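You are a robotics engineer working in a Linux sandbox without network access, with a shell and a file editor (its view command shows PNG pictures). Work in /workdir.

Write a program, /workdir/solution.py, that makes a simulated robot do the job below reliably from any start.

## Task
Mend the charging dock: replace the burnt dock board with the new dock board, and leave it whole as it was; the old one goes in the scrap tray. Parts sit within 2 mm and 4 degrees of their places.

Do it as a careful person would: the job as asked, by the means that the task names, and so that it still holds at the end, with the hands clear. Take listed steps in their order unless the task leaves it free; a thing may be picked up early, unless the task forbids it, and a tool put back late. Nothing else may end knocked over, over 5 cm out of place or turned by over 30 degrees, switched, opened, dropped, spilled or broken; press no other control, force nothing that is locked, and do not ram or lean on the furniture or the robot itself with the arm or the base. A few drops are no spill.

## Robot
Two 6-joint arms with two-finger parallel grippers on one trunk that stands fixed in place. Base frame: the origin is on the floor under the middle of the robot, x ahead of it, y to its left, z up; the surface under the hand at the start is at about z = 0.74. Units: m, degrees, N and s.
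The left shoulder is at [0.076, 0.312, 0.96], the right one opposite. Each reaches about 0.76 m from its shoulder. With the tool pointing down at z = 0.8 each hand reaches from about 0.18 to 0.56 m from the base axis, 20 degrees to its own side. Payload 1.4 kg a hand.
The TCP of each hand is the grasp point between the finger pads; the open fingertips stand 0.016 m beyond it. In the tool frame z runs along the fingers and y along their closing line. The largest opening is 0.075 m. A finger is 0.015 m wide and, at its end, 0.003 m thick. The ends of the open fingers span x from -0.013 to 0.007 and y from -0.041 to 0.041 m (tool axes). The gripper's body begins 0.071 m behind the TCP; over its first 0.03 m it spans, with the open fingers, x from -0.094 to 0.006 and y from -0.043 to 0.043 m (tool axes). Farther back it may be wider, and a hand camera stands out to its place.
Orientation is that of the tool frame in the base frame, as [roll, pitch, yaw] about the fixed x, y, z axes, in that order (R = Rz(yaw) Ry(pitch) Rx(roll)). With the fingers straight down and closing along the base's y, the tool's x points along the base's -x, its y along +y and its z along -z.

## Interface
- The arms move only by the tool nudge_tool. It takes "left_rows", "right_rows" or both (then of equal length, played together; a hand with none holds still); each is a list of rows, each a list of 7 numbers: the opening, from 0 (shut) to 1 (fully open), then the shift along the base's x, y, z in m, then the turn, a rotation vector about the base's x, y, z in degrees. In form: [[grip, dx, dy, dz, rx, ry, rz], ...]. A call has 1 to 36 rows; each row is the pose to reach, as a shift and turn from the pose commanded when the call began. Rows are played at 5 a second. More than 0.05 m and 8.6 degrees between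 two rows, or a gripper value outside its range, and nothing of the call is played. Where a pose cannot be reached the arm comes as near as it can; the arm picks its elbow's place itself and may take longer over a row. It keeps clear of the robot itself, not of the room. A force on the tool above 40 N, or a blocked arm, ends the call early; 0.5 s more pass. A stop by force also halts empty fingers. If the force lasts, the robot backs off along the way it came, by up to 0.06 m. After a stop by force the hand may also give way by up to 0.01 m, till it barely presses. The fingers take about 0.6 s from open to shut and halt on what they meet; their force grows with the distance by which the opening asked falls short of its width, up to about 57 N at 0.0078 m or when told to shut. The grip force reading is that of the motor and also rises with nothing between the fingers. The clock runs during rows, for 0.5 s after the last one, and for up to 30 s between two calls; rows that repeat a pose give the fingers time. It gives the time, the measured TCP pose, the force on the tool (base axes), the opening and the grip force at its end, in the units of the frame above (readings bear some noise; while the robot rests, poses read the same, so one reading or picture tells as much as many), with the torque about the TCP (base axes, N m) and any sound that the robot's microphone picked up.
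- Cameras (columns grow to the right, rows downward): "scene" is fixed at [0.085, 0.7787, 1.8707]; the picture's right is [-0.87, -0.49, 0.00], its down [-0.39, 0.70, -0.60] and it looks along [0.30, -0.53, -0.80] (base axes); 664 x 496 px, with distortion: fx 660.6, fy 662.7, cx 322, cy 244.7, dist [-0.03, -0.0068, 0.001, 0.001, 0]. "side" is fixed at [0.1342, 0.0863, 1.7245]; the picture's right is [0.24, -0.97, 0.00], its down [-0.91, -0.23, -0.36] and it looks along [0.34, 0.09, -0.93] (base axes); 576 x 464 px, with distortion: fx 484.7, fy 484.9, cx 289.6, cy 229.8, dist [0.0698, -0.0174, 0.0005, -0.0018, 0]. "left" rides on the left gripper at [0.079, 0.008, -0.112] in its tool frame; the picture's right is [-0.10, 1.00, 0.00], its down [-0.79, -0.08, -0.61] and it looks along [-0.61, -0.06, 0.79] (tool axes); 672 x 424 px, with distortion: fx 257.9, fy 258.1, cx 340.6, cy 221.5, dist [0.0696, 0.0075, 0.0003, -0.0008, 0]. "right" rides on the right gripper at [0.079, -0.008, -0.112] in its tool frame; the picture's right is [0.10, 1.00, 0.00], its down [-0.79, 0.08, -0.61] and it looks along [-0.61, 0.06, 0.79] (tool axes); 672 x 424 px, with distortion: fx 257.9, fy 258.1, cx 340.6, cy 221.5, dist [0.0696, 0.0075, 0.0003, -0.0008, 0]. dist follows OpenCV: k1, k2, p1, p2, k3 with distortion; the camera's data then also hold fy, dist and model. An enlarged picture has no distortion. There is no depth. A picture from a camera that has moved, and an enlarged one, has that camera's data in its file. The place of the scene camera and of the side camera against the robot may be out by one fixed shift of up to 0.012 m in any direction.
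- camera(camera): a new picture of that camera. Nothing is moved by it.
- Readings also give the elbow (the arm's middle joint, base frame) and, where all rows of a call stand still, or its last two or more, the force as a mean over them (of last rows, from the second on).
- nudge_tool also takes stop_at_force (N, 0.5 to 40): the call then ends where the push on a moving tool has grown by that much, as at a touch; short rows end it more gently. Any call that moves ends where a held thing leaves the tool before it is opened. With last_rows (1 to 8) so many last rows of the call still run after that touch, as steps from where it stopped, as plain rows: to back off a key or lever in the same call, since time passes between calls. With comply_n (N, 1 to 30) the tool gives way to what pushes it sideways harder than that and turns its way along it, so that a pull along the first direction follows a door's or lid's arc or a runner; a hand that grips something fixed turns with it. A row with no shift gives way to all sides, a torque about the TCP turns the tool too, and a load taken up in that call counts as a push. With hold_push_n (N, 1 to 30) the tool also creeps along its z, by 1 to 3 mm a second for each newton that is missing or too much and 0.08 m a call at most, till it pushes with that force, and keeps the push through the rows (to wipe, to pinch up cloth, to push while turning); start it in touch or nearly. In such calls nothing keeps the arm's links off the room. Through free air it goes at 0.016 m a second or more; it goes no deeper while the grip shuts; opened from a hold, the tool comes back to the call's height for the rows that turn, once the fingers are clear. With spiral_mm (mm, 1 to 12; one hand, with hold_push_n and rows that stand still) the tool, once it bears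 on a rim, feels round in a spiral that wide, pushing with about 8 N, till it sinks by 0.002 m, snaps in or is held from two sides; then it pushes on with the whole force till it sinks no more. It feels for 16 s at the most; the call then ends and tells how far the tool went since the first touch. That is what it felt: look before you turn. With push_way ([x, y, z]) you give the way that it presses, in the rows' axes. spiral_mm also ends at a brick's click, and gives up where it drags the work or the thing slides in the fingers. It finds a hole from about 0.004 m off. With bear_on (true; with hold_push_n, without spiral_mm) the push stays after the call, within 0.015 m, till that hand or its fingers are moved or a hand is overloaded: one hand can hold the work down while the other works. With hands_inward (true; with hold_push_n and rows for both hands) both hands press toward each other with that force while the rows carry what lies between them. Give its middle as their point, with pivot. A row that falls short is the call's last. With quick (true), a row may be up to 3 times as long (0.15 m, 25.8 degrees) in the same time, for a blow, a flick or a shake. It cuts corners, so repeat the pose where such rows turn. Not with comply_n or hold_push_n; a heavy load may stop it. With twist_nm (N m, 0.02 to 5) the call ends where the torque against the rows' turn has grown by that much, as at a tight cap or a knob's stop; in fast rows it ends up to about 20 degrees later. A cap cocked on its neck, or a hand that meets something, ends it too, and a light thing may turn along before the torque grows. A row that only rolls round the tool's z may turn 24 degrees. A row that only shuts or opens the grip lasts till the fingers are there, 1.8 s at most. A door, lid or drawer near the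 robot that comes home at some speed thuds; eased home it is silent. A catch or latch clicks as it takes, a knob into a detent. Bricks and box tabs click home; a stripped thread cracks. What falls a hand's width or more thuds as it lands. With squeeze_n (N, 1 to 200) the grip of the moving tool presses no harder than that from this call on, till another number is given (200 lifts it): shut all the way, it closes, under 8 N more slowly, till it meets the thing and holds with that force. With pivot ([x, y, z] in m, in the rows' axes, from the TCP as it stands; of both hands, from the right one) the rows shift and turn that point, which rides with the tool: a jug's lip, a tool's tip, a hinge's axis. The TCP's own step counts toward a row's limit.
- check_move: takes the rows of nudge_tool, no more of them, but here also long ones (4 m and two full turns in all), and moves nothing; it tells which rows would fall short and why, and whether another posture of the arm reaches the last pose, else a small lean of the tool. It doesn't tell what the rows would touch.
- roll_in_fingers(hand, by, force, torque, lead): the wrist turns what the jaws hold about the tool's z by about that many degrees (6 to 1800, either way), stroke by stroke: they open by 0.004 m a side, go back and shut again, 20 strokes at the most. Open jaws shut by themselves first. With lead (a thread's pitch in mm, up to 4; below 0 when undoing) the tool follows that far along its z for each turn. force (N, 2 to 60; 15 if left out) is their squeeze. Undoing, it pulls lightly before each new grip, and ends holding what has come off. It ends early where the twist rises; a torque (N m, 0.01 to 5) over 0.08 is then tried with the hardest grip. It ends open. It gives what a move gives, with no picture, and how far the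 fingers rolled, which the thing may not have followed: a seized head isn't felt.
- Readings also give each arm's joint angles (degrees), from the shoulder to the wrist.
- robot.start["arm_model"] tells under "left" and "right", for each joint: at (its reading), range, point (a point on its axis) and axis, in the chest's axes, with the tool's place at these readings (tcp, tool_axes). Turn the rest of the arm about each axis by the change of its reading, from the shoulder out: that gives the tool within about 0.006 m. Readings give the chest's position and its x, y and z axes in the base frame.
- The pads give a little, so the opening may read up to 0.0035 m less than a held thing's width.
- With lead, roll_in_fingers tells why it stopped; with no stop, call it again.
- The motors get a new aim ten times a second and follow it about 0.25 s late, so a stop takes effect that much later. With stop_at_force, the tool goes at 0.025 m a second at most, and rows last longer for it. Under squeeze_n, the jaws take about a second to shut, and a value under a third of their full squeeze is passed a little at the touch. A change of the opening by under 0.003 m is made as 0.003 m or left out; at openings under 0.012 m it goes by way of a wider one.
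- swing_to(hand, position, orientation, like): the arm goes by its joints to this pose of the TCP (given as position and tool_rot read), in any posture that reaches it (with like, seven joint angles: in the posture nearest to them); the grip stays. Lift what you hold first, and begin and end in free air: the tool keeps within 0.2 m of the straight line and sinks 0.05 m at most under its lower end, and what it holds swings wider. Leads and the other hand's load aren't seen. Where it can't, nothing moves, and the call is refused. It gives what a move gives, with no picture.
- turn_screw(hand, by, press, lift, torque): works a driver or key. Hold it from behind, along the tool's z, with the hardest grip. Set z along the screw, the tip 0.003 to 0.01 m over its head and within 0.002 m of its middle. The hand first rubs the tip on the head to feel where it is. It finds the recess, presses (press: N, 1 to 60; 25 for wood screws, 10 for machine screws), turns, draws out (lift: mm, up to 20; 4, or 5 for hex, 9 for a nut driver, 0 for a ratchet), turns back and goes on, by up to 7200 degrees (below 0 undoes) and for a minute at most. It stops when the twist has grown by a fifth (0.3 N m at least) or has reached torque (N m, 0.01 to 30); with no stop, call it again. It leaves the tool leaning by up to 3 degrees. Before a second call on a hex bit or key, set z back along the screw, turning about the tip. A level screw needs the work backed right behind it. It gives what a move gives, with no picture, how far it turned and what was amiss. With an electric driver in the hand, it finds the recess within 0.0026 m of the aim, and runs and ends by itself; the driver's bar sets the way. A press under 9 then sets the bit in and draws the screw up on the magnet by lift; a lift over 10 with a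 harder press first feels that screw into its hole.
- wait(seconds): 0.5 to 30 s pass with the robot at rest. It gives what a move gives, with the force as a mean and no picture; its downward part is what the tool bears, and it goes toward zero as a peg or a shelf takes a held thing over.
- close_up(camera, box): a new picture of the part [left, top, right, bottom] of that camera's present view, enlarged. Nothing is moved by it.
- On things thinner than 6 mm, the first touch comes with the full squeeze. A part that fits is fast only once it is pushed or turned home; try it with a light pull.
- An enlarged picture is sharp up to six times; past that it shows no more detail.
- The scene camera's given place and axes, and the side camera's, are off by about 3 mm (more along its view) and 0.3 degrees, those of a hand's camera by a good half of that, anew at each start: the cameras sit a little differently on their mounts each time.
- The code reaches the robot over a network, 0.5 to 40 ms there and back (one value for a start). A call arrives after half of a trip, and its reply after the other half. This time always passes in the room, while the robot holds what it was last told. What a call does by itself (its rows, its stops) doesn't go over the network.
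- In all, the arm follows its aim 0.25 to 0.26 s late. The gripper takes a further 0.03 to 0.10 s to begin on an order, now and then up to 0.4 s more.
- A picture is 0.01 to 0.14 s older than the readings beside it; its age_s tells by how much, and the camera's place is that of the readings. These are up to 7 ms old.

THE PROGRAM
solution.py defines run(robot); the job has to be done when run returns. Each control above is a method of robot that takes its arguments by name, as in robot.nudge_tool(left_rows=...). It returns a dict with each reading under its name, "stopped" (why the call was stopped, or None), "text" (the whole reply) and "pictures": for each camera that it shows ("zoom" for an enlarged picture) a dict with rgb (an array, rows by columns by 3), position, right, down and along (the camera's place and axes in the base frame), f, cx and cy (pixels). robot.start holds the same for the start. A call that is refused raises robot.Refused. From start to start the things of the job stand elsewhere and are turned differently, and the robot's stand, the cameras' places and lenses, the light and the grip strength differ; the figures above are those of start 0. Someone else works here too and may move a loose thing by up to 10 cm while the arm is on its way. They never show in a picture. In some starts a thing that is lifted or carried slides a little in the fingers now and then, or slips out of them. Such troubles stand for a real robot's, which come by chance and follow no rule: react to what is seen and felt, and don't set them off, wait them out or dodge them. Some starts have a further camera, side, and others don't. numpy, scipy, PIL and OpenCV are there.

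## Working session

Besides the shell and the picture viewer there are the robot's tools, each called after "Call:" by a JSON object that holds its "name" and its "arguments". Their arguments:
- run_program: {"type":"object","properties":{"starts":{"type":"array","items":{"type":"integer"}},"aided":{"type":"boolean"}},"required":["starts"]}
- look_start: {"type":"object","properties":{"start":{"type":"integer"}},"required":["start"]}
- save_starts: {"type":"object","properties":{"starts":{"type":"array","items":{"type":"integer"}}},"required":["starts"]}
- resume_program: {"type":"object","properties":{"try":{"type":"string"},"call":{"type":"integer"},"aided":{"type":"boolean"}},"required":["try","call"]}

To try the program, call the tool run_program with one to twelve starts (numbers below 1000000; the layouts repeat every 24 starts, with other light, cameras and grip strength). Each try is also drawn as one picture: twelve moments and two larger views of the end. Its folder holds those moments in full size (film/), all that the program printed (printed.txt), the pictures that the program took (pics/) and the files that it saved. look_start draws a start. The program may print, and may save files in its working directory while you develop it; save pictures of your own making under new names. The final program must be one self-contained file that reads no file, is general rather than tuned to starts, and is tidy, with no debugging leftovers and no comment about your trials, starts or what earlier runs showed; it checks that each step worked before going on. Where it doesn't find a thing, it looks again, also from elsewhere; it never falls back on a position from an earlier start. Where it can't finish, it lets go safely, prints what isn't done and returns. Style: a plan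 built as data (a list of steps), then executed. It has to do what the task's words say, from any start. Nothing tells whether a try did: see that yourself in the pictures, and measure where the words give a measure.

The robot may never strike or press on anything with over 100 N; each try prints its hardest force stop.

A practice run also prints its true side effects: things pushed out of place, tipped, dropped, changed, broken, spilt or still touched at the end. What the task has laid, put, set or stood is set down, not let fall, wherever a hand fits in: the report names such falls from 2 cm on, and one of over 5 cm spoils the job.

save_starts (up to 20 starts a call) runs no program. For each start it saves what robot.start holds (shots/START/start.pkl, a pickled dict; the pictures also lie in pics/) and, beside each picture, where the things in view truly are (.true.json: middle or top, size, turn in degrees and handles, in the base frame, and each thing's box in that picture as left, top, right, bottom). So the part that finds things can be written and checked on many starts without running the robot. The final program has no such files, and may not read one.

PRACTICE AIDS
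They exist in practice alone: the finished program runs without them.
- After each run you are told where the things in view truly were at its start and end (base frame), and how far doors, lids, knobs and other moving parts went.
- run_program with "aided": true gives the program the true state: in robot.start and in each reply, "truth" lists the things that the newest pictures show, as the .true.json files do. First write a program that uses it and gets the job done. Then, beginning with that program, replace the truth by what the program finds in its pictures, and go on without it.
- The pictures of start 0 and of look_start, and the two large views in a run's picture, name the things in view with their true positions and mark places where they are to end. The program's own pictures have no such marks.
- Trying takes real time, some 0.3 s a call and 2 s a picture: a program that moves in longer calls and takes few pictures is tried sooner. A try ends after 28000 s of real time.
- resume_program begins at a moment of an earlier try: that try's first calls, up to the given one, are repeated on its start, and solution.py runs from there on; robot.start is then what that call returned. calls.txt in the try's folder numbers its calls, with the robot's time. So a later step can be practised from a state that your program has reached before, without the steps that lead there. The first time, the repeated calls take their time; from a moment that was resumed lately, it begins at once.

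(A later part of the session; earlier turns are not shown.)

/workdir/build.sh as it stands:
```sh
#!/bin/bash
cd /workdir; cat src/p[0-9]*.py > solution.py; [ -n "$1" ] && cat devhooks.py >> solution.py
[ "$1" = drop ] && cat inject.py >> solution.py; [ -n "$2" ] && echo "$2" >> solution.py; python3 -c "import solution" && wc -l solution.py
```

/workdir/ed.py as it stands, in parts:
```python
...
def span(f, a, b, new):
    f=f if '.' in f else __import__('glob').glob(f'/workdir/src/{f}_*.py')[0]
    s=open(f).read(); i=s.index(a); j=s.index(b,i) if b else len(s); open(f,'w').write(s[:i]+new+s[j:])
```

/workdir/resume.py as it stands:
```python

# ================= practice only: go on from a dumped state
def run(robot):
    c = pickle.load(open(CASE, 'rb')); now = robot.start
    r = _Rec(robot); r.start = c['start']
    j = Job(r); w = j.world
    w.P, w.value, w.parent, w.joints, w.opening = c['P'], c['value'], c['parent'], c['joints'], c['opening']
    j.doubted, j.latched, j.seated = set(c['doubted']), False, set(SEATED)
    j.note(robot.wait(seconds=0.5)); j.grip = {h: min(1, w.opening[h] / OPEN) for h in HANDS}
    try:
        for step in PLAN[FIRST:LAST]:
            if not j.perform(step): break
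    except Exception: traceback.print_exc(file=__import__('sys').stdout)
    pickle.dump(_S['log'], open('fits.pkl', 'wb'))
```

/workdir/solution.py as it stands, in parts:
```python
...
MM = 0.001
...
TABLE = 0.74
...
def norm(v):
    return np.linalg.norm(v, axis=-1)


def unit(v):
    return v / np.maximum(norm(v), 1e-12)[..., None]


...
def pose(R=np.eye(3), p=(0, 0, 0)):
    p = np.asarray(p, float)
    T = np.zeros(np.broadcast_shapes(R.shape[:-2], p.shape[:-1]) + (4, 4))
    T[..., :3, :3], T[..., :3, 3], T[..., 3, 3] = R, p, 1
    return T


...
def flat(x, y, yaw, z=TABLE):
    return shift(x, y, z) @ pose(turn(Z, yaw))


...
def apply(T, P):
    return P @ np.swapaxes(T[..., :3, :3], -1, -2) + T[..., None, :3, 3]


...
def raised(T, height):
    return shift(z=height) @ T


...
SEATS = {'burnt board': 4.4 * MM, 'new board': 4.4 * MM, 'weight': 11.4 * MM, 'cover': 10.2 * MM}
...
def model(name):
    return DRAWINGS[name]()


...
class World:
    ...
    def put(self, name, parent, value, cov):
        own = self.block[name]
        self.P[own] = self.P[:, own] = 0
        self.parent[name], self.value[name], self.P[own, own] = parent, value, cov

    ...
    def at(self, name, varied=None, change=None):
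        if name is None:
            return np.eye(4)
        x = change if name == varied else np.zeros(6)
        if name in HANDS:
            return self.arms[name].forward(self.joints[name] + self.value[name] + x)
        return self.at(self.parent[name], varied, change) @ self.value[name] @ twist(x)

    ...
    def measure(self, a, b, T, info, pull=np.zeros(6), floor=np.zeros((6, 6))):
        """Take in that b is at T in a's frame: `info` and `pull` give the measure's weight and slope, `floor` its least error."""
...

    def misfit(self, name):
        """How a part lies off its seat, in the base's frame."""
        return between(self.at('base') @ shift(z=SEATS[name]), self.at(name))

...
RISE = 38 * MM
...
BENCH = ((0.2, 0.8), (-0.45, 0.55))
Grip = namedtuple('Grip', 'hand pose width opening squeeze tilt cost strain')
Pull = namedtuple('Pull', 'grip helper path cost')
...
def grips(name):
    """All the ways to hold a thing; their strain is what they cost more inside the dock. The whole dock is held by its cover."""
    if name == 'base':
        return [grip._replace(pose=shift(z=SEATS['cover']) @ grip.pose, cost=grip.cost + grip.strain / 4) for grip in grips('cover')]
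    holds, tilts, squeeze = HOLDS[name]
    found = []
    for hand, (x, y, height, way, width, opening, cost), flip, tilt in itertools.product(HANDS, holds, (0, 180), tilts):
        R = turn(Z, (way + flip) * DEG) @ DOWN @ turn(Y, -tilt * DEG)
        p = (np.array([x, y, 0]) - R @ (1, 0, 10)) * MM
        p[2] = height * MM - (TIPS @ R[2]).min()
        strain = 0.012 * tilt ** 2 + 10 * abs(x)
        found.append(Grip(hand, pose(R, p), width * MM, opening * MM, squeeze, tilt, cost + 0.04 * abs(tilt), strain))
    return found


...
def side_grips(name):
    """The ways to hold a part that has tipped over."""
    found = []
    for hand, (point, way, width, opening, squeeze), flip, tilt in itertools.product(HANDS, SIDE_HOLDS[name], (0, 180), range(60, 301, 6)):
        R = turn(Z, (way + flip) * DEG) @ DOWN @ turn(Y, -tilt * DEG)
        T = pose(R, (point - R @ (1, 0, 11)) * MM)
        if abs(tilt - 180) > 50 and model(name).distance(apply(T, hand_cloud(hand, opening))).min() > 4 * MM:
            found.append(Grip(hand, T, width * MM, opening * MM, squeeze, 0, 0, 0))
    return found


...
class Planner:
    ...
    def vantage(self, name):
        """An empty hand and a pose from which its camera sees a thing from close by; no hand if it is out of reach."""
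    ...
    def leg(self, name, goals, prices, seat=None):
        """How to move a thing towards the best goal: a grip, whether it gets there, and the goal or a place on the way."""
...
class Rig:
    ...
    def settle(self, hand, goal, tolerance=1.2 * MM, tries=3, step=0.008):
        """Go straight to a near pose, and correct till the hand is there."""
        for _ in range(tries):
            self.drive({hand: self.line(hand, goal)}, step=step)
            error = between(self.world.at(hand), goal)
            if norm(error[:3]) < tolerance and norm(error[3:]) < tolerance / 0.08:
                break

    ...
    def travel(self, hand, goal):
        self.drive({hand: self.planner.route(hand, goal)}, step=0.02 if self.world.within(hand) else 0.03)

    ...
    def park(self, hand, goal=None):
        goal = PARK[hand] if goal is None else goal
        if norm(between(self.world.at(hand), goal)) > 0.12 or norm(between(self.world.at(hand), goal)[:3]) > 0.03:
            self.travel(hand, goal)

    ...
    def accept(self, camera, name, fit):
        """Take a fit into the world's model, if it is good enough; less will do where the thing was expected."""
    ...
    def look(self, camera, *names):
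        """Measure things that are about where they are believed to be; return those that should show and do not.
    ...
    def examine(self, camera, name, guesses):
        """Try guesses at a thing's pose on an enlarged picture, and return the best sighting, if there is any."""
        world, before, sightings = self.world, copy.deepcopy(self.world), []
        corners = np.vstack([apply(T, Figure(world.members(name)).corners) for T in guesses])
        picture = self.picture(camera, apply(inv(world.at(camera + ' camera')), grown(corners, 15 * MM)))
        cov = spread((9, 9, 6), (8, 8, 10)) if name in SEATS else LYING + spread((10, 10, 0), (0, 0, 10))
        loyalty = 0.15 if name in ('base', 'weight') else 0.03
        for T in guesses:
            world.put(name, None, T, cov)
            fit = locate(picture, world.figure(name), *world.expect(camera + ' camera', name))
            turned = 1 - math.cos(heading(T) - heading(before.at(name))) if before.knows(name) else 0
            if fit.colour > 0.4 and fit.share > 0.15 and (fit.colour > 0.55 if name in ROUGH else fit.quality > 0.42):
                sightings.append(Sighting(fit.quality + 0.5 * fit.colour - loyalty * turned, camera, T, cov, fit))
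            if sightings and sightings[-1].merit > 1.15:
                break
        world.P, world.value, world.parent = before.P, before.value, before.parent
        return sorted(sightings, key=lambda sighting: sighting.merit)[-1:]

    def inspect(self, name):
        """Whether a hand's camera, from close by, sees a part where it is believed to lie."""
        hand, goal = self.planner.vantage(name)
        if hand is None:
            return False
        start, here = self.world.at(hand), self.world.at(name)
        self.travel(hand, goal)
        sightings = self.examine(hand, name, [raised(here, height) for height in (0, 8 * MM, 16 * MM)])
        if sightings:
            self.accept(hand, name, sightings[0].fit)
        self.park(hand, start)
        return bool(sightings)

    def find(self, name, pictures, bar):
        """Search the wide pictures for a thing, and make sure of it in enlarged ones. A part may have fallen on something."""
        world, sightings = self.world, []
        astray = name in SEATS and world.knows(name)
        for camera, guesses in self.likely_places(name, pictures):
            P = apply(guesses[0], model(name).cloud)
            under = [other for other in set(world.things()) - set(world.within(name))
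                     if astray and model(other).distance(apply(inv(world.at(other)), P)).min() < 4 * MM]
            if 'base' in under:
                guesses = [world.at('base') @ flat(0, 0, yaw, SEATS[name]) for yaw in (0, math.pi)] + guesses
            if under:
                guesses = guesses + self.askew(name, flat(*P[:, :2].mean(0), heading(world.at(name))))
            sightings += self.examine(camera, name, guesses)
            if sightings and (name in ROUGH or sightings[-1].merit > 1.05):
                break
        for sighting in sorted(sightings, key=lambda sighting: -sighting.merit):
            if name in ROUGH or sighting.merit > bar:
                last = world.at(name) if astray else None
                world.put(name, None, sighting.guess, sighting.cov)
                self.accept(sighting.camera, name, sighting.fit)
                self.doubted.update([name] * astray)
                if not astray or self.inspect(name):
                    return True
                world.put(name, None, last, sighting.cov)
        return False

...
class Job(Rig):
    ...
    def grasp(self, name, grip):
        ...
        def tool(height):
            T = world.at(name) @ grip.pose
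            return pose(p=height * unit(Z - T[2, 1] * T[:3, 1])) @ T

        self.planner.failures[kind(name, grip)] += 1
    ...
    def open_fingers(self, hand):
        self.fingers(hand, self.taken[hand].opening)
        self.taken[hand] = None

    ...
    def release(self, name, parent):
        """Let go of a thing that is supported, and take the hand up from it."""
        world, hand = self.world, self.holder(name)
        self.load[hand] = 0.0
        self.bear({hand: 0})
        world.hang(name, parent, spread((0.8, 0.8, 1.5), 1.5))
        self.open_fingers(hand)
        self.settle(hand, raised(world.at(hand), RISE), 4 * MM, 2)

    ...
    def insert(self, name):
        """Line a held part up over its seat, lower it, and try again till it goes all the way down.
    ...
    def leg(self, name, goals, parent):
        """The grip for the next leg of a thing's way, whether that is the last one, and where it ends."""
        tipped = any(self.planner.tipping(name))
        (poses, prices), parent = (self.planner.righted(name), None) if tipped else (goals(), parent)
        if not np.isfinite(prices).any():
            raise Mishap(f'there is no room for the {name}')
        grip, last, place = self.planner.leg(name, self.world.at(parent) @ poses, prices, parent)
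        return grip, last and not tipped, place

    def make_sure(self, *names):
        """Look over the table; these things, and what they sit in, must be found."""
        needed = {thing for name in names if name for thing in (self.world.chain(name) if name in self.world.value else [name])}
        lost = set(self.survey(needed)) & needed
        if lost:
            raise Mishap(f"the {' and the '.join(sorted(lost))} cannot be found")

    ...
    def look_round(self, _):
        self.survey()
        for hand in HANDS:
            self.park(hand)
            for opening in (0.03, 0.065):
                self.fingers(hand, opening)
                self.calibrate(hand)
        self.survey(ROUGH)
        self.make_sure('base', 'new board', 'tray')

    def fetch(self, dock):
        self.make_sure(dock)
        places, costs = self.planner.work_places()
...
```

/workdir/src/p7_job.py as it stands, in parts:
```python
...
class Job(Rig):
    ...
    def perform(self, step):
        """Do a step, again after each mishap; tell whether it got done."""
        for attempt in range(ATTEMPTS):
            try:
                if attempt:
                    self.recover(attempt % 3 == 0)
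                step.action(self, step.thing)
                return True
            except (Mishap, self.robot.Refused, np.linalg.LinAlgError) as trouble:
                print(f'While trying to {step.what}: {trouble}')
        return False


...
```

```bash
cd /workdir; for s in 43 45; do grep "examine.* base\|see#.*\(side\|scene\) base" runs/029_start$s/printed.txt | sed 's/ sd \[[^]]*\]//; s/  */ /g' | cut -c1-170 | head -3; done; for s in 42 44 50 71; do echo == $s; grep "DROP\|While\|TRUTH side\|examine\|STEP" runs/029_start$s/printed.txt | awk '/STEP bring/{p=1} p' | grep -v STEP | sed 's/  */ /g; s/While trying to //' | grep -v "injected drop" | cut -c1-150; done
```

```text
 examine #7 side base n2 at (458,42,0.0 y100.6 t0.0) t15 merit 1.16 q0.69 s1.00 c0.94 (459,41,-3.4 y100.3 t1.9)
 see#7 c7 side base ok q0.69 s1.00 c0.94 inn [-1.3 -0.7 -3.5 -0.8 1.8 -0.2] (457,44,0.0 y100.3 t0.2) err [1.6 0.7 0.2] -179.7 tt0 
 examine #27 side base n2 at (452,48,0.0 y-79.9 t0.0) t93 merit 1.15 q0.68 s1.00 c0.94 (453,46,-1.3 y100.4 t1.5)
 examine #7 side base n2 at (497,-80,-0.0 y106.2 t0.0) t16 merit 1.12 q0.65 s1.00 c0.94 (498,-80,-8.2 y106.2 t2.3)
 see#7 c7 side base ok q0.65 s1.00 c0.94 inn [-0.3 -0.4 -8.2 -2.3 0.3 0. ] (492,-81,-0.0 y106.3 t0.4) err [-1. 3.6 0.1] -179.7 tt0 
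 examine #29 scene base n2 at (489,-138,-0.0 y29.3 t0.1) t108 merit 0.89 q0.48 s1.00 c0.82 (487,-138,-0.4 y-150.1 t0.4)
== 42
DROP 1 cover over row 2 high 16
 TRUTH side cover [415. -29. 766.] -45.0 112
 examine #45 side cover n37 at (371,-76,10.2 y-44.6 t0.0) t258 merit 1.10 q0.67 s0.82 c0.86 (392,-47,30.1 y-45.4 t108.4)
 examine #46 right cover n3 at (393,-47,30.4 y-45.4 t108.4) t266 merit 1.09 q0.63 s0.83 c0.90 (402,-48,39.6 y-44.5 t111.9)
set the cover aside: the left hand has met something
set the cover aside: the left hand has met something
 TRUTH side cover [541. 112. 771.] 180.0 0
 examine #69 scene cover n7 at (544,112,0.0 y179.0 t0.1) t372 merit 1.20 q0.73 s1.00 c0.94 (543,113,-0.4 y179.8 t0.2)
 examine #70 left cover n3 at (543,113,-0.2 y179.8 t0.2) t375 merit 1.22 q0.74 s1.00 c0.95 (544,119,-2.3 y179.6 t0.6)
 TRUTH side weight [ 255. -173. 744.] -60.0 0
 examine #98 scene weight n2 at (255,-175,0.0 y-65.7 t0.0) t502 merit 0.96 q0.71 s0.73 c0.50 (257,-171,-0.0 y-60.2 t0.2)
 examine #99 side weight n28 at (371,-75,11.4 y-44.4 t0.0) t513
 examine #100 right weight n3 at (256,-172,-0.8 y-60.2 t0.2) t521 merit 1.18 q0.77 s1.00 c0.81 (260,-170,0.5 y-59.8 t0.7)
 TRUTH side weight [ 255. -173. 744.] -60.0 0
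 examine #103 scene weight n2 at (256,-175,-0.0 y-65.8 t0.0) t532 merit 0.98 q0.72 s0.73 c0.51 (258,-172,0.1 y-60.1 t0.2)
 examine #104 side weight n28 at (370,-76,11.4 y-44.6 t0.0) t541
 examine #105 right weight n3 at (257,-173,-0.8 y-60.1 t0.2) t550 merit 1.19 q0.77 s1.00 c0.83 (259,-171,0.7 y-60.2 t0.5)
DROP 2 burnt board over row 1 high 22
 TRUTH side burnt board [361. -79. 761.] -43.0 6
 examine #112 scene burnt board n58 at (370,-75,4.4 y-44.7 t0.0) t606 merit 1.07 q0.69 s1.00 c0.77 (363,-78,8.4 y-42.9 t6.1)
 examine #113 right burnt board n3 at (363,-78,7.4 y-42.8 t6.1) t618 merit 0.88 q0.54 s0.83 c0.68 (364,-76,7.1 y-42.7 t5.9)
DROP 3 new board away row 15 high 37
 TRUTH side new board [558. 218. 753.] -71.0 132
 examine #134 scene new board n24 at (564,209,25.4 y-73.8 t130.0) t726 merit 1.16 q0.78 s1.00 c0.85 (562,208,18.2 y-70.3 t131.6)
 examine #135 left new board n3 at (563,210,21.4 y-70.3 t131.5) t730 merit 1.03 q0.64 s1.00 c0.77 (565,205,16.3 y-72.1 t131.4)
 TRUTH side new board [422. 284. 754.] -90.0 0
 examine #146 scene new board n24 at (423,285,3.0 y-90.7 t0.0) t798 merit 1.10 q0.72 s1.00 c0.76 (423,285,-0.8 y-89.9 t0.2)
 examine #147 left new board n3 at (424,286,1.2 y-89.9 t0.2) t805 merit 0.99 q0.63 s1.00 c0.72 (422,285,0.0 y-90.3 t0.6)
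DROP 4 weight over row 1 high 34
 TRUTH side weight [372. -84. 764.] -44.0 1
 examine #172 scene weight n28 at (371,-76,11.4 y-44.6 t0.0) t927 merit 1.19 q0.73 s0.60 c0.93 (366,-95,4.9 y-44.3 t1.5)
 examine #173 right weight n3 at (363,-100,-0.1 y-44.3 t1.5) t931 merit 0.77 q0.47 s0.71 c0.61 (371,-91,5.9 y-44.2 t17.3)
seat the weight: no hand can get at the weight
seat the weight: no hand can get at the weight
seat the weight: no hand can get at the weight
seat the weight: no hand can get at the weight
== 44
DROP 1 weight over row 1 high 23
 TRUTH side weight [460. 193. 755.] -15.0 0
 examine #55 scene weight n28 at (460,194,11.4 y-15.0 t0.0) t285 merit 1.24 q0.81 s0.88 c0.86 (461,189,8.3 y-15.1 t0.3)
 examine #56 left weight n3 at (460,192,11.3 y-15.1 t0.3) t288 merit 1.24 q0.82 s0.85 c0.84 (459,192,11.1 y-15.2 t0.5)
DROP 2 burnt board over row 1 high 23
 TRUTH side burnt board [460. 193. 759.] -15.0 0
 examine #76 scene burnt board n50 at (460,193,4.4 y-15.1 t0.0) t376 merit 1.03 q0.65 s1.00 c0.75 (460,189,1.2 y-15.5 t0.4)
 examine #77 scene burnt board n50 at (460,193,4.4 y-15.1 t0.0) t401 merit 1.02 q0.64 s1.00 c0.75 (460,189,0.7 y-15.4 t0.4)
 examine #78 side burnt board n58 at (460,193,4.4 y-15.1 t0.0) t427 merit 0.98 q0.71 s1.00 c0.55 (460,192,1.8 y-15.5 t0.4)
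 examine #79 side burnt board n46 at (460,193,4.4 y-15.1 t0.0) t451 merit 0.97 q0.71 s1.00 c0.52 (460,192,1.7 y-15.5 t0.3)
 examine #80 left burnt board n3 at (460,192,4.1 y-15.5 t0.4) t461 merit 0.92 q0.58 s1.00 c0.68 (459,195,3.8 y-15.3 t0.4)
DROP 3 new board over row 1 high 41
 TRUTH side new board [461. 191. 759.] -15.0 0
 examine #102 scene new board n54 at (459,193,4.4 y-15.3 t0.0) t591 merit 1.04 q0.65 s1.00 c0.78 (461,188,1.8 y-15.4 t0.2)
 examine #103 scene new board n46 at (459,193,4.4 y-15.3 t0.0) t613 merit 1.04 q0.65 s1.00 c0.78 (461,187,1.1 y-15.4 t0.2)
 examine #104 side new board n58 at (459,193,4.4 y-15.3 t0.0) t634 merit 0.97 q0.69 s1.00 c0.55 (463,190,1.7 y-15.5 t0.4)
 examine #105 side new board n46 at (459,193,4.4 y-15.3 t0.0) t655 merit 0.97 q0.69 s1.00 c0.54 (463,190,1.5 y-15.5 t0.3)
 examine #106 left new board n3 at (460,190,4.4 y-15.4 t0.2) t665 merit 0.97 q0.61 s1.00 c0.73 (458,192,5.2 y-15.6 t0.5)
DROP 4 weight over row 1 high 33
 TRUTH side weight [461. 192. 755.] -15.0 0
 examine #133 scene weight n28 at (459,192,11.4 y-15.2 t0.0) t782 merit 1.23 q0.80 s0.88 c0.85 (461,189,9.0 y-15.4 t0.3)
 examine #134 left weight n3 at (460,191,11.4 y-15.4 t0.3) t786 merit 1.24 q0.81 s0.82 c0.86 (459,191,10.4 y-15.3 t0.6)
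DROP 5 cover over row 1 high 33
DROP 6 base away row 2 high 25
== 50
DROP 1 cover over row 6 high 44
 TRUTH side cover [358. -41. 783.] -139.0 12
 examine #46 side cover n31 at (424,-22,10.2 y-151.0 t0.0) t237 merit 1.16 q0.77 s1.00 c0.78 (364,-43,6.4 y-139.3 t12.6)
 examine #47 right cover n3 at (354,-48,15.4 y-139.3 t12.4) t245 merit 1.06 q0.66 s1.00 c0.80 (361,-49,14.0 y-140.1 t12.9)
DROP 2 weight away row 2 high 27
DROP 3 burnt board over row 7 high 38
 TRUTH side burnt board [464. -57. 754.] -137.0 0
 examine #82 side burnt board n54 at (423,-22,4.4 y-150.2 t0.0) t395 merit 1.03 q0.59 s0.95 c0.88 (455,-64,4.2 y-137.3 t1.0)
 examine #83 side burnt board n50 at (423,-22,4.4 y-150.2 t0.0) t419 merit 0.76 q0.48 s0.98 c0.60 (392,-46,26.6 y-67.5 t135.5)
 examine #84 side burnt board n38 at (423,-22,4.4 y-150.2 t0.0) t438 merit 0.74 q0.49 s0.97 c0.57 (450,-3,22.5 y121.8 t121.5)
 examine #85 scene burnt board n24 at (711,-305,25.5 y39.4 t129.9) t452
 examine #86 right burnt board n3 at (454,-63,3.1 y-137.2 t1.0) t459 merit 0.93 q0.57 s1.00 c0.72 (458,-66,-0.6 y-137.6 t0.5)
put the burnt board in the scrap tray: a move was stopped (stopped in row 5 (right hand): the held thing left the tool; the commanded pose is now the 
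 TRUTH side burnt board [465. -64. 754.] -143.0 0
 examine #98 side burnt board n28 at (454,-69,3.0 y-141.8 t0.0) t519 merit 0.95 q0.52 s1.00 c0.87 (455,-70,3.6 y-143.4 t1.0)
 examine #99 side burnt board n42 at (422,-21,4.4 y-150.1 t0.0) t535 merit 0.75 q0.47 s0.99 c0.61 (449,-4,13.6 y-59.3 t129.5)
 examine #100 side burnt board n46 at (422,-21,4.4 y-150.1 t0.0) t555 merit 0.75 q0.46 s0.99 c0.58 (390,-48,27.2 y-148.0 t131.0)
 examine #101 scene burnt board n24 at (709,-302,25.5 y42.3 t130.0) t568
 examine #102 right burnt board n3 at (455,-70,3.2 y-143.4 t1.0) t576 merit 0.97 q0.61 s1.00 c0.72 (455,-69,1.0 y-143.2 t0.5)
DROP 4 new board over row 2 high 34
DROP 5 weight over row 2 high 35
 TRUTH side weight [461. 25. 760.] -139.0 20
 examine #145 scene weight n2 at (723,-306,0.0 y-90.2 t0.0) t765
 examine #146 side weight n28 at (426,-24,11.4 y-139.4 t0.0) t767 merit 1.33 q0.88 s0.83 c0.91 (452,18,8.2 y-139.4 t19.9)
 examine #147 left weight n3 at (453,19,2.0 y-139.4 t19.9) t771 merit 1.19 q0.79 s0.92 c0.81 (456,13,15.1 y-140.4 t20.2)
DROP 6 cover away row 13 high 39
 TRUTH side cover [455. -58. 780.] -140.0 24
 examine #170 side cover n40 at (425,-23,10.2 y-139.1 t0.0) t880 merit 1.04 q0.62 s1.00 c0.85 (440,-55,5.9 y-140.3 t24.0)
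 examine #171 side cover n28 at (425,-23,10.2 y-139.1 t0.0) t896 merit 1.03 q0.59 s0.98 c0.88 (439,-55,6.1 y-140.3 t24.0)
 examine #172 scene cover n5 at (690,-271,31.0 y105.3 t124.0) t902
 examine #173 scene cover n2 at (713,-243,0.0 y-92.8 t0.0) t904
 examine #174 right cover n3 at (439,-57,12.9 y-140.4 t23.9) t908 merit 1.02 q0.63 s0.99 c0.78 (442,-55,10.2 y-140.3 t24.0)
== 71
DROP 1 cover over row 1 high 15
 TRUTH side cover [497. 196. 782.] -30.0 0
 examine #45 scene cover n32 at (492,198,10.2 y-28.1 t0.0) t243 merit 1.22 q0.77 s0.76 c0.89 (502,186,5.7 y-30.4 t0.7)
 examine #46 left cover n3 at (498,192,10.0 y-30.4 t0.6) t246 merit 1.17 q0.72 s0.84 c0.91 (492,199,11.9 y-28.8 t0.4)
DROP 2 weight over row 1 high 21
 TRUTH side weight [497. 196. 755.] -31.0 0
 examine #64 side weight n28 at (492,198,11.4 y-29.3 t0.0) t325 merit 1.14 q0.75 s0.97 c0.79 (493,195,2.6 y-30.8 t1.6)
 examine #65 left weight n3 at (491,194,9.1 y-30.8 t1.5) t330 merit 1.24 q0.81 s0.80 c0.87 (491,197,11.2 y-30.1 t0.8)
DROP 3 new board away row 2 high 26
 TRUTH side new board [476. 393. 758.] 46.0 7
 examine #103 scene new board n48 at (473,394,3.0 y44.2 t0.0) t515 merit 1.15 q0.74 s0.87 c0.85 (473,393,-2.6 y46.2 t7.4)
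 examine #104 left new board n3 at (472,395,0.7 y46.2 t7.4) t519 merit 1.05 q0.63 s0.98 c0.85 (469,391,1.4 y44.8 t7.6)
 TRUTH side new board [435. 315. 754.] -29.0 0
 examine #107 side new board n40 at (428,308,21.6 y-29.0 t129.0) t542 merit 1.09 q0.66 s1.00 c0.87 (430,315,-0.8 y-29.0 t0.8)
 examine #108 left new board n3 at (430,314,1.7 y-28.9 t0.8) t551 merit 0.96 q0.59 s1.00 c0.73 (433,319,-1.6 y-27.6 t0.3)
DROP 4 weight over row 1 high 26
 TRUTH side weight [496. 196. 755.] -31.0 0
 examine #132 scene weight n28 at (491,200,11.4 y-30.2 t0.0) t656 merit 1.23 q0.81 s0.90 c0.83 (493,193,2.5 y-30.5 t0.7)
 examine #133 left weight n3 at (490,197,8.7 y-30.5 t0.7) t660 merit 1.24 q0.81 s0.81 c0.84 (489,200,10.9 y-30.0 t0.3)
DROP 5 cover over row 1 high 33
```

```bash
cd /workdir && f=runs/029_start42/printed.txt; n=$(grep -n "examine #46" $f | cut -d: -f1); sed -n "$((n+1)),+62p" $f | sed 's/ sd \[[^]]*\]//; s/  */ /g; s/inn \[[^]]*\]//' | cut -c1-150
```

```text
 see#46 c114 right cover ok q0.63 s0.83 c0.90  (399,-48,38.5 y-45.1 t112.2) err [4.3 1.2 0.9] -0.1 tt112 [ 0.6 39.2 28.3 -112.2 0.2 -0.2]
 travel c115 right (252,-331,229.6 y-154.9 t179.5) err [ 2.1 -0.9 -2.9]
 find cover True in ['side', 'scene'] bar 0.9 t268
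 leg cover left tilt 0 w56 goal True (535,39,15.3 y-150.0 t31.8) t271
 fingers c118 left (0.075,) -> 75.0 0.1N
 travel c119 left (425,-24,82.1 y-135.6 t146.0) err [ 0.8 -0.3 -1.4]
 see#49 c120 left cover ok q0.57 s0.97 c0.92  (396,-47,36.9 y-44.9 t112.4) err [ 1.6 2.2 -0.9] 0.1 tt112 [ -1.6 37.7 26.7 -112.4 -0. -0. ]
 settle c122 left (422,-23,68.5 y-134.5 t err [ 1.1 -0.5 6.8] 0.7 F[-0.4, 2.5, 3.7]
 see#50 c123 left cover ok q0.64 s0.81 c0.91  (396,-47,36.9 y-44.8 t112.5) err [ 1.5 2. -0.9] 0.2 tt112 [ -1.5 37.5 26.7 -112.5 -0.1 -0. ]
 drive failed c125 left (423,-23,64.3 y-133.6 t143.1) F[1.6, 4.9, 13.1] q [27.6 76.2 36.1 80.2 56. 68.1] lead [ 0.8 0.7 3.3 -4.6 2.5 -0.2] w75.0
While trying to set the cover aside: the left hand has met something
 travel c129 left (247,331,197.0 y154.4 t177.3) err [ -3.3 0.7 -33. ]
 leg cover left tilt 0 w56 goal True (535,39,15.3 y-150.0 t31.8) t298
 fingers c134 left (0.075,) -> 75.0 0.0N
 travel c135 left (420,-18,80.2 y-135.2 t145.9) err [-0.9 4. -1.6]
 see#55 c136 left cover ok q0.62 s0.81 c0.91  (396,-47,36.9 y-44.8 t112.5) err [ 2.3 3.1 -0.9] 0.2 tt112 [ -1.8 37.4 26.7 -112.5 -0.1 -0. ]
 settle c138 left (423,-25,68.4 y-134.6 t err [ 2.6 -2.4 6.7] 1.0 F[2.2, -0.4, 2.6]
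 see#56 c139 left cover ok q0.63 s0.80 c0.90  (396,-47,36.9 y-44.8 t112.5) err [ 2.4 3.8 -1. ] 0.2 tt112 [ -1.7 37.3 26.7 -112.5 -0.1 -0.1]
 drive failed c140 left (422,-24,66.0 y-133.8 t142.8) F[-0.2, 3.9, 10.8] q [27.6 74.4 39.4 77.6 55.3 68.7] lead [ 0.8 2.3 0.3 -2.5 3. -0.4] w75.0
While trying to set the cover aside: the left hand has met something
 travel c144 left (247,333,218.1 y155.1 t179.0) err [ -2.7 3.5 -11.9]
 leg cover left tilt 0 w56 goal True (540,115,11.3 y180.0 t23.0) t321
 fingers c149 left (0.075,) -> 75.0 0.0N
 travel c151 left (429,-18,76.6 y44.1 t133.4) err [ 1.8 -2.4 -1. ]
 see#61 c152 left cover ok q0.63 s0.94 c0.69  (396,-47,36.9 y-44.8 t112.5) err [ 2.5 3.8 -0.9] 0.2 tt112 [ -1.6 37.4 26.7 -112.5 -0.1 -0. ]
 settle c154 left (428,-15,57.8 y45.6 t err [-0.1 0.6 0.1] 0.3 F[-0.6, 1.0, 0.7]
 see#62 c155 left cover ok q0.70 s0.85 c0.57  (396,-47,36.9 y-44.8 t112.4) err [ 2.6 4. -0.8] 0.2 tt112 [ -1.7 37.6 26.7 -112.4 -0.1 0. ]
 settle c156 left (427,-15,38.7 y45.5 t err [-0.5 0.5 0.9] 0.3 F[2.8, -0.6, 0.4]
 see#63 c157 left cover ok q0.74 s0.77 c0.50  (397,-47,36.9 y-44.8 t112.3) err [ 2.9 4.4 -0.9] 0.2 tt112 [ -1.7 38. 26.7 -112.3 -0.1 0. ]
 settle c159 left (427,-15,18.1 y45.1 t err [-1.1 0.2 -1.6] 0.2 F[-2.1, 0.9, 0.1]
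 see#64 c160 left cover ok q0.75 s0.65 c0.42  (396,-47,37.0 y-44.8 t112.4) err [ 2.5 4.2 -0.7] 0.2 tt112 [ -1.8 37.7 26.8 -112.4 -0.1 0.1]
 fingers c161 left (0.0, 200) -> 55.3 56.7N
 settle c163 left (428,-15,30.9 y44.6 t err [-0. -0.5 0.9] 0.2 F[0.9, -1.1, -1.8]
 settle c164 left (429,-16,42.8 y44.1 t err [ 0.8 -1.4 0.8] 0.7 F[-2.5, 0.1, 0.1]
 settle c165 left (428,-14,57.0 y45.0 t err [-0.1 0.8 -1. ] 0.1 F[-0.3, -0.1, -0.3]
 see#65 c166 left cover ok q0.68 s0.47 c0.35  (397,-46,75.4 y-44.8 t112.6) err [ 2.9 4.5 -0.4] 0.2 tt112 
 leg cover left tilt 0 w56 goal True (540,115,11.3 y180.0 t23.0) t338
 travel c169 left (539,97,83.1 y-89.9 t137.3) err [-1. 0.9 2.4]
 see#66 c170 left cover ok q0.74 s0.57 c0.54  (539,117,39.0 y-179.8 t23.3) err [ 1. 6.4 -2.7] 0.2 tt23 
 settle c172 left (541,96,60.8 y-90.4 t err [ 1.5 -0.5 -0.7] 0.1 F[0.9, 0.4, -1.5]
 lower c174 cover [-2. 1.7 -3.2 0.3 0.4 0.2] F[-3.1, 0.2, 1.5]
 bear c175 left 0 F[-0.8, -0.8, -0.3] [541.4 96.2 792.4] w55.3
 fingers c176 left (0.075,) -> 75.0 0.0N
 settle c177 left (540,97,89.1 y-90.4 t err [-1.4 0.7 -1.1] 0.3 F[0.2, -0.5, -0.6]
 travel c179 left (251,330,230.4 y155.1 t179.9) err [ 1.3 -0. 0.4]
 TRUTH side cover [541. 112. 771.] 180.0 0
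 TRUTH scene cover [541. 112. 771.] 180.0 0
 examine #69 scene cover n7 at (544,112,0.0 y179.0 t0.1) t372 merit 1.20 q0.73 s1.00 c0.94 (543,113,-0.4 y179.8 t0.2)
 see#69 c182 scene cover ok q0.73 s1.00 c0.94  (543,113,-0.2 y179.8 t0.2) err [ 2. 0.9 -0.3] -0.2 tt0 
 travel c183 left (539,123,126.5 y101.4 t156.4) err [-1.1 1. -0.5]
 examine #70 left cover n3 at (543,113,-0.2 y179.8 t0.2) t375 merit 1.22 q0.74 s1.00 c0.95 (544,119,-2.3 y179.6 t0.6)
 see#70 c184 left cover ok q0.74 s1.00 c0.95  (543,113,-0.1 y179.8 t0.1) err [ 2.2 1.3 -0.3] -0.2 tt0 
 travel c185 left (251,329,232.5 y154.9 t179.9) err [-0. -1.4 2.1]
 find cover True in ['side', 'scene'] bar 0.9 t378
 leg cover left tilt -12 w56 goal True (540,130,0.0 y180.0 t0.0) t379
 fingers c186 left (0.075,) -> 75.0 0.1N
 travel c188 left (543,106,111.1 y-90.5 t168.2) err [ 0.1 -1. 0.6]
 see#71 c189 left cover ok q0.80 s0.95 c0.88  (543,113,-0.3 y179.8 t0.2) err [ 1.9 1.2 -0.4] -0.2 tt0 
 settle c190 left (543,107,90.8 y-90.1 t err [0.4 0.6 0.5] 0.4 F[-1.7, 0.9, 0.0]
 see#72 c191 left cover ok q0.72 s0.89 c0.89  (543,113,-0.2 y179.9 t0.2) err [ 2. 1.2 -0.3] -0.1 tt0 
 settle c192 left (543,106,70.8 y-90.1 t err [ 0.5 -0.4 0.4] 0.1 F[-2.5, 0.7, -0.5]
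 see#73 c193 left cover ok q0.76 s0.86 c0.85  (543,113,-0.1 y179.9 t0.2) err [ 2. 1.2 -0.3] -0.1 tt0 
 settle c194 left (544,107,52.2 y-90.1 t err [ 0.8 0.2 -0.2] 0.2 F[0.5, -0.4, -0.4]
```

```bash
cd /workdir && python3 - <<'E'
import sys; sys.path.insert(0,'/workdir'); from ed import *
sub('p5', "'hand pose width opening squeeze tilt cost strain')", "'hand pose back width opening squeeze tilt cost strain')")
sub('p5', "Grip(hand, pose(R, p), width", "Grip(hand, pose(R, p), R[2], width")
sub('p5', "Grip(hand, T, width", "Grip(hand, T, -Z, width")
sub('p5', "Grip = namedtuple(", "# A grip's `back` is the way, in the tool's frame, by which the open fingers come free.\nGrip = namedtuple(")
sub('p7', """            T = world.at(name) @ grip.pose
            return pose(p=height * unit(Z - T[2, 1] * T[:3, 1])) @ T
""", """            return world.at(name) @ grip.pose @ pose(p=height * grip.back)
""")
sub('p7', """        self.open_fingers(hand)
        self.settle(hand, raised(world.at(hand), RISE), 4 * MM, 2)""", """        back = self.taken[hand].back
        self.open_fingers(hand)
        self.settle(hand, world.at(hand) @ pose(p=RISE * back), 4 * MM, 2)""")
sub('p6', """            if sightings and sightings[-1].merit > 1.15:
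                break
""", "")
sub('p6', "loyalty = 0.15 if name in ('base', 'weight') else 0.03", "loyalty = 0.15 if name in ('base', 'weight') and not self.latched else 0.02")
span('p6', "    def inspect(", "    def find(", '''    def inspect(self, name, ray=Z):
        """Whether a hand's camera, from close by, sees a thing that was seen along this ray; it may be the other way round."""
        world, (hand, goal) = self.world, self.planner.vantage(name)
        if hand is None:
            return False
        start, depths = world.at(hand), (-0.008, 0.004, 0.016, 0.028) if name in SEATS else (0,)
        self.travel(hand, goal)
        guesses = [pose(p=depth * ray) @ world.at(name) @ flat(0, 0, yaw, 0) for depth in depths for yaw in (0, math.pi)]
        sightings = self.examine(hand, name, guesses)
        for sighting in sightings:
            world.put(name, None, sighting.guess, 4 * sighting.cov)
            self.accept(hand, name, sighting.fit)
            if name != 'base' and norm(world.misfit(name)[:3]) < 0.09:
                self.look(hand, 'base')
            world.keep_above_table(name)
        self.park(hand, start)
        return bool(sightings)

''')
sub('p6', "if not astray or self.inspect(name):", "if not astray or self.inspect(name, unit(world.at(sighting.camera + ' camera') - world.at(name))[:3, 3]):".replace("unit(world.at(sighting.camera + ' camera') - world.at(name))[:3, 3]", "unit((world.at(sighting.camera + ' camera') - world.at(name))[:3, 3])"))
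sub('p4', "    def misfit(self", '''    def keep_above_table(self, name):
        T = self.at(name)
        sunk = TABLE - apply(T, model(name).hull)[:, 2].min()
        if sunk > 0:
            up = np.r_[T[2, :3], 0, 0, 0] / (0.3 * MM)
            self.measure(None, name, raised(T, sunk), np.outer(up, up))

    def misfit(self''')
sub('p7', """        self.make_sure('base', 'new board', 'tray')
""", """        self.make_sure('base', 'new board', 'tray')
        for name in ('base', 'new board'):
            self.inspect(name)
""")
sub('p7', """        grip, last, place = self.planner.leg(name, self.world.at(parent) @ poses, prices, parent)
""", """        try:
            grip, last, place = self.planner.leg(name, self.world.at(parent) @ poses, prices, parent)
        except Mishap:
            self.doubted.add(name)
            raise
""")
E
./build.sh dev; cat resume.py >> solution.py; ls runs/029_start42/case*; grep -n "close_up\|camera" runs/029_start42/calls.txt | tail -48 | head -24 | tr '\n' ';'
```

```text
2145 solution.py
runs/029_start42/case01.pkl
runs/029_start42/case02.pkl
runs/029_start42/case03.pkl
runs/029_start42/case04.pkl
runs/029_start42/case05.pkl
runs/029_start42/case06.pkl
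runs/029_start42/case07.pkl
runs/029_start42/case08.pkl
439:439 635.7 s close_up;442:442 638.0 s close_up;444:444 639.7 s close_up;446:446 641.1 s close_up;451:451 646.6 s close_up;454:454 654.0 s close_up;457:457 656.3 s close_up;459:459 658.2 s close_up;464:464 661.9 s close_up;469:469 665.3 s close_up;473:473 667.9 s close_up;476:476 670.6 s close_up;480:480 675.2 s close_up;481:481 675.8 s camera;482:482 675.9 s camera;486:486 688.5 s close_up;489:489 690.8 s close_up;492:492 692.9 s close_up;495:495 695.3 s close_up;500:500 700.3 s close_up;502:502 704.0 s close_up;505:505 706.7 s close_up;512:512 720.5 s camera;513:513 720.6 s camera;
```

```bash
cd /workdir && ls && cat build.sh && wc -l src/*.py && cat resume.py && tail -5 solution.py
```

```text
arm.py
b1.py
b2.py
b3.py
b4.py
b5.py
ba.py
baseviews.pkl
boardviews.pkl
build.sh
crop.py
dev.py
devhooks.py
dockviews.pkl
ed.py
exp1.py
exp2.py
exp3.py
exp4.py
exp5.py
exp6.py
exp7.py
exp8.py
exp9.py
exp_lib.py
exp_lib2.py
exp_lib3.py
hand0.py
inject.py
kin.py
lg.py
models0.py
mont.py
pics
play.pkl
refit.py
resume.py
runs
shape0.py
shots
sm.py
solution.py
src
start0
t1.py
t10.py
t11.py
t12.py
t13.py
t14.py
t15.py
t16.py
t17.py
t18.py
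t19.py
t2.py
t20.py
t21.py
t22.py
t23.py
t24.py
t25.py
t3.py
t4.py
t5.py
t6.py
t7.py
t8.py
t9.py
tab.py
twohand.pkl
v
weightviews.pkl
#!/bin/bash
cd /workdir; cat src/p[0-9]*.py > solution.py; [ -n "$1" ] && cat devhooks.py >> solution.py
[ "$1" = drop ] && cat inject.py >> solution.py; [ -n "$2" ] && echo "$2" >> solution.py; python3 -c "import solution" && wc -l solution.py
   111 src/p0_math.py
   336 src/p1_shapes.py
    94 src/p2_arm.py
   238 src/p3_vision.py
   149 src/p4_world.py
   349 src/p5_plan.py
   345 src/p6_rig.py
   449 src/p7_job.py
  2071 total

# ================= practice only: go on from a dumped state
def run(robot):
    c = pickle.load(open(CASE, 'rb')); now = robot.start
    r = _Rec(robot); r.start = c['start']
    j = Job(r); w = j.world
    w.P, w.value, w.parent, w.joints, w.opening = c['P'], c['value'], c['parent'], c['joints'], c['opening']
    j.doubted, j.latched, j.seated = set(c['doubted']), False, set(SEATED)
    j.note(robot.wait(seconds=0.5)); j.grip = {h: min(1, w.opening[h] / OPEN) for h in HANDS}
    try:
        for step in PLAN[FIRST:LAST]:
            if not j.perform(step): break
    except Exception: traceback.print_exc(file=__import__('sys').stdout)
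    pickle.dump(_S['log'], open('fits.pkl', 'wb'))
    try:
        for step in PLAN[FIRST:LAST]:
            if not j.perform(step): break
    except Exception: traceback.print_exc(file=__import__('sys').stdout)
    pickle.dump(_S['log'], open('fits.pkl', 'wb'))
```

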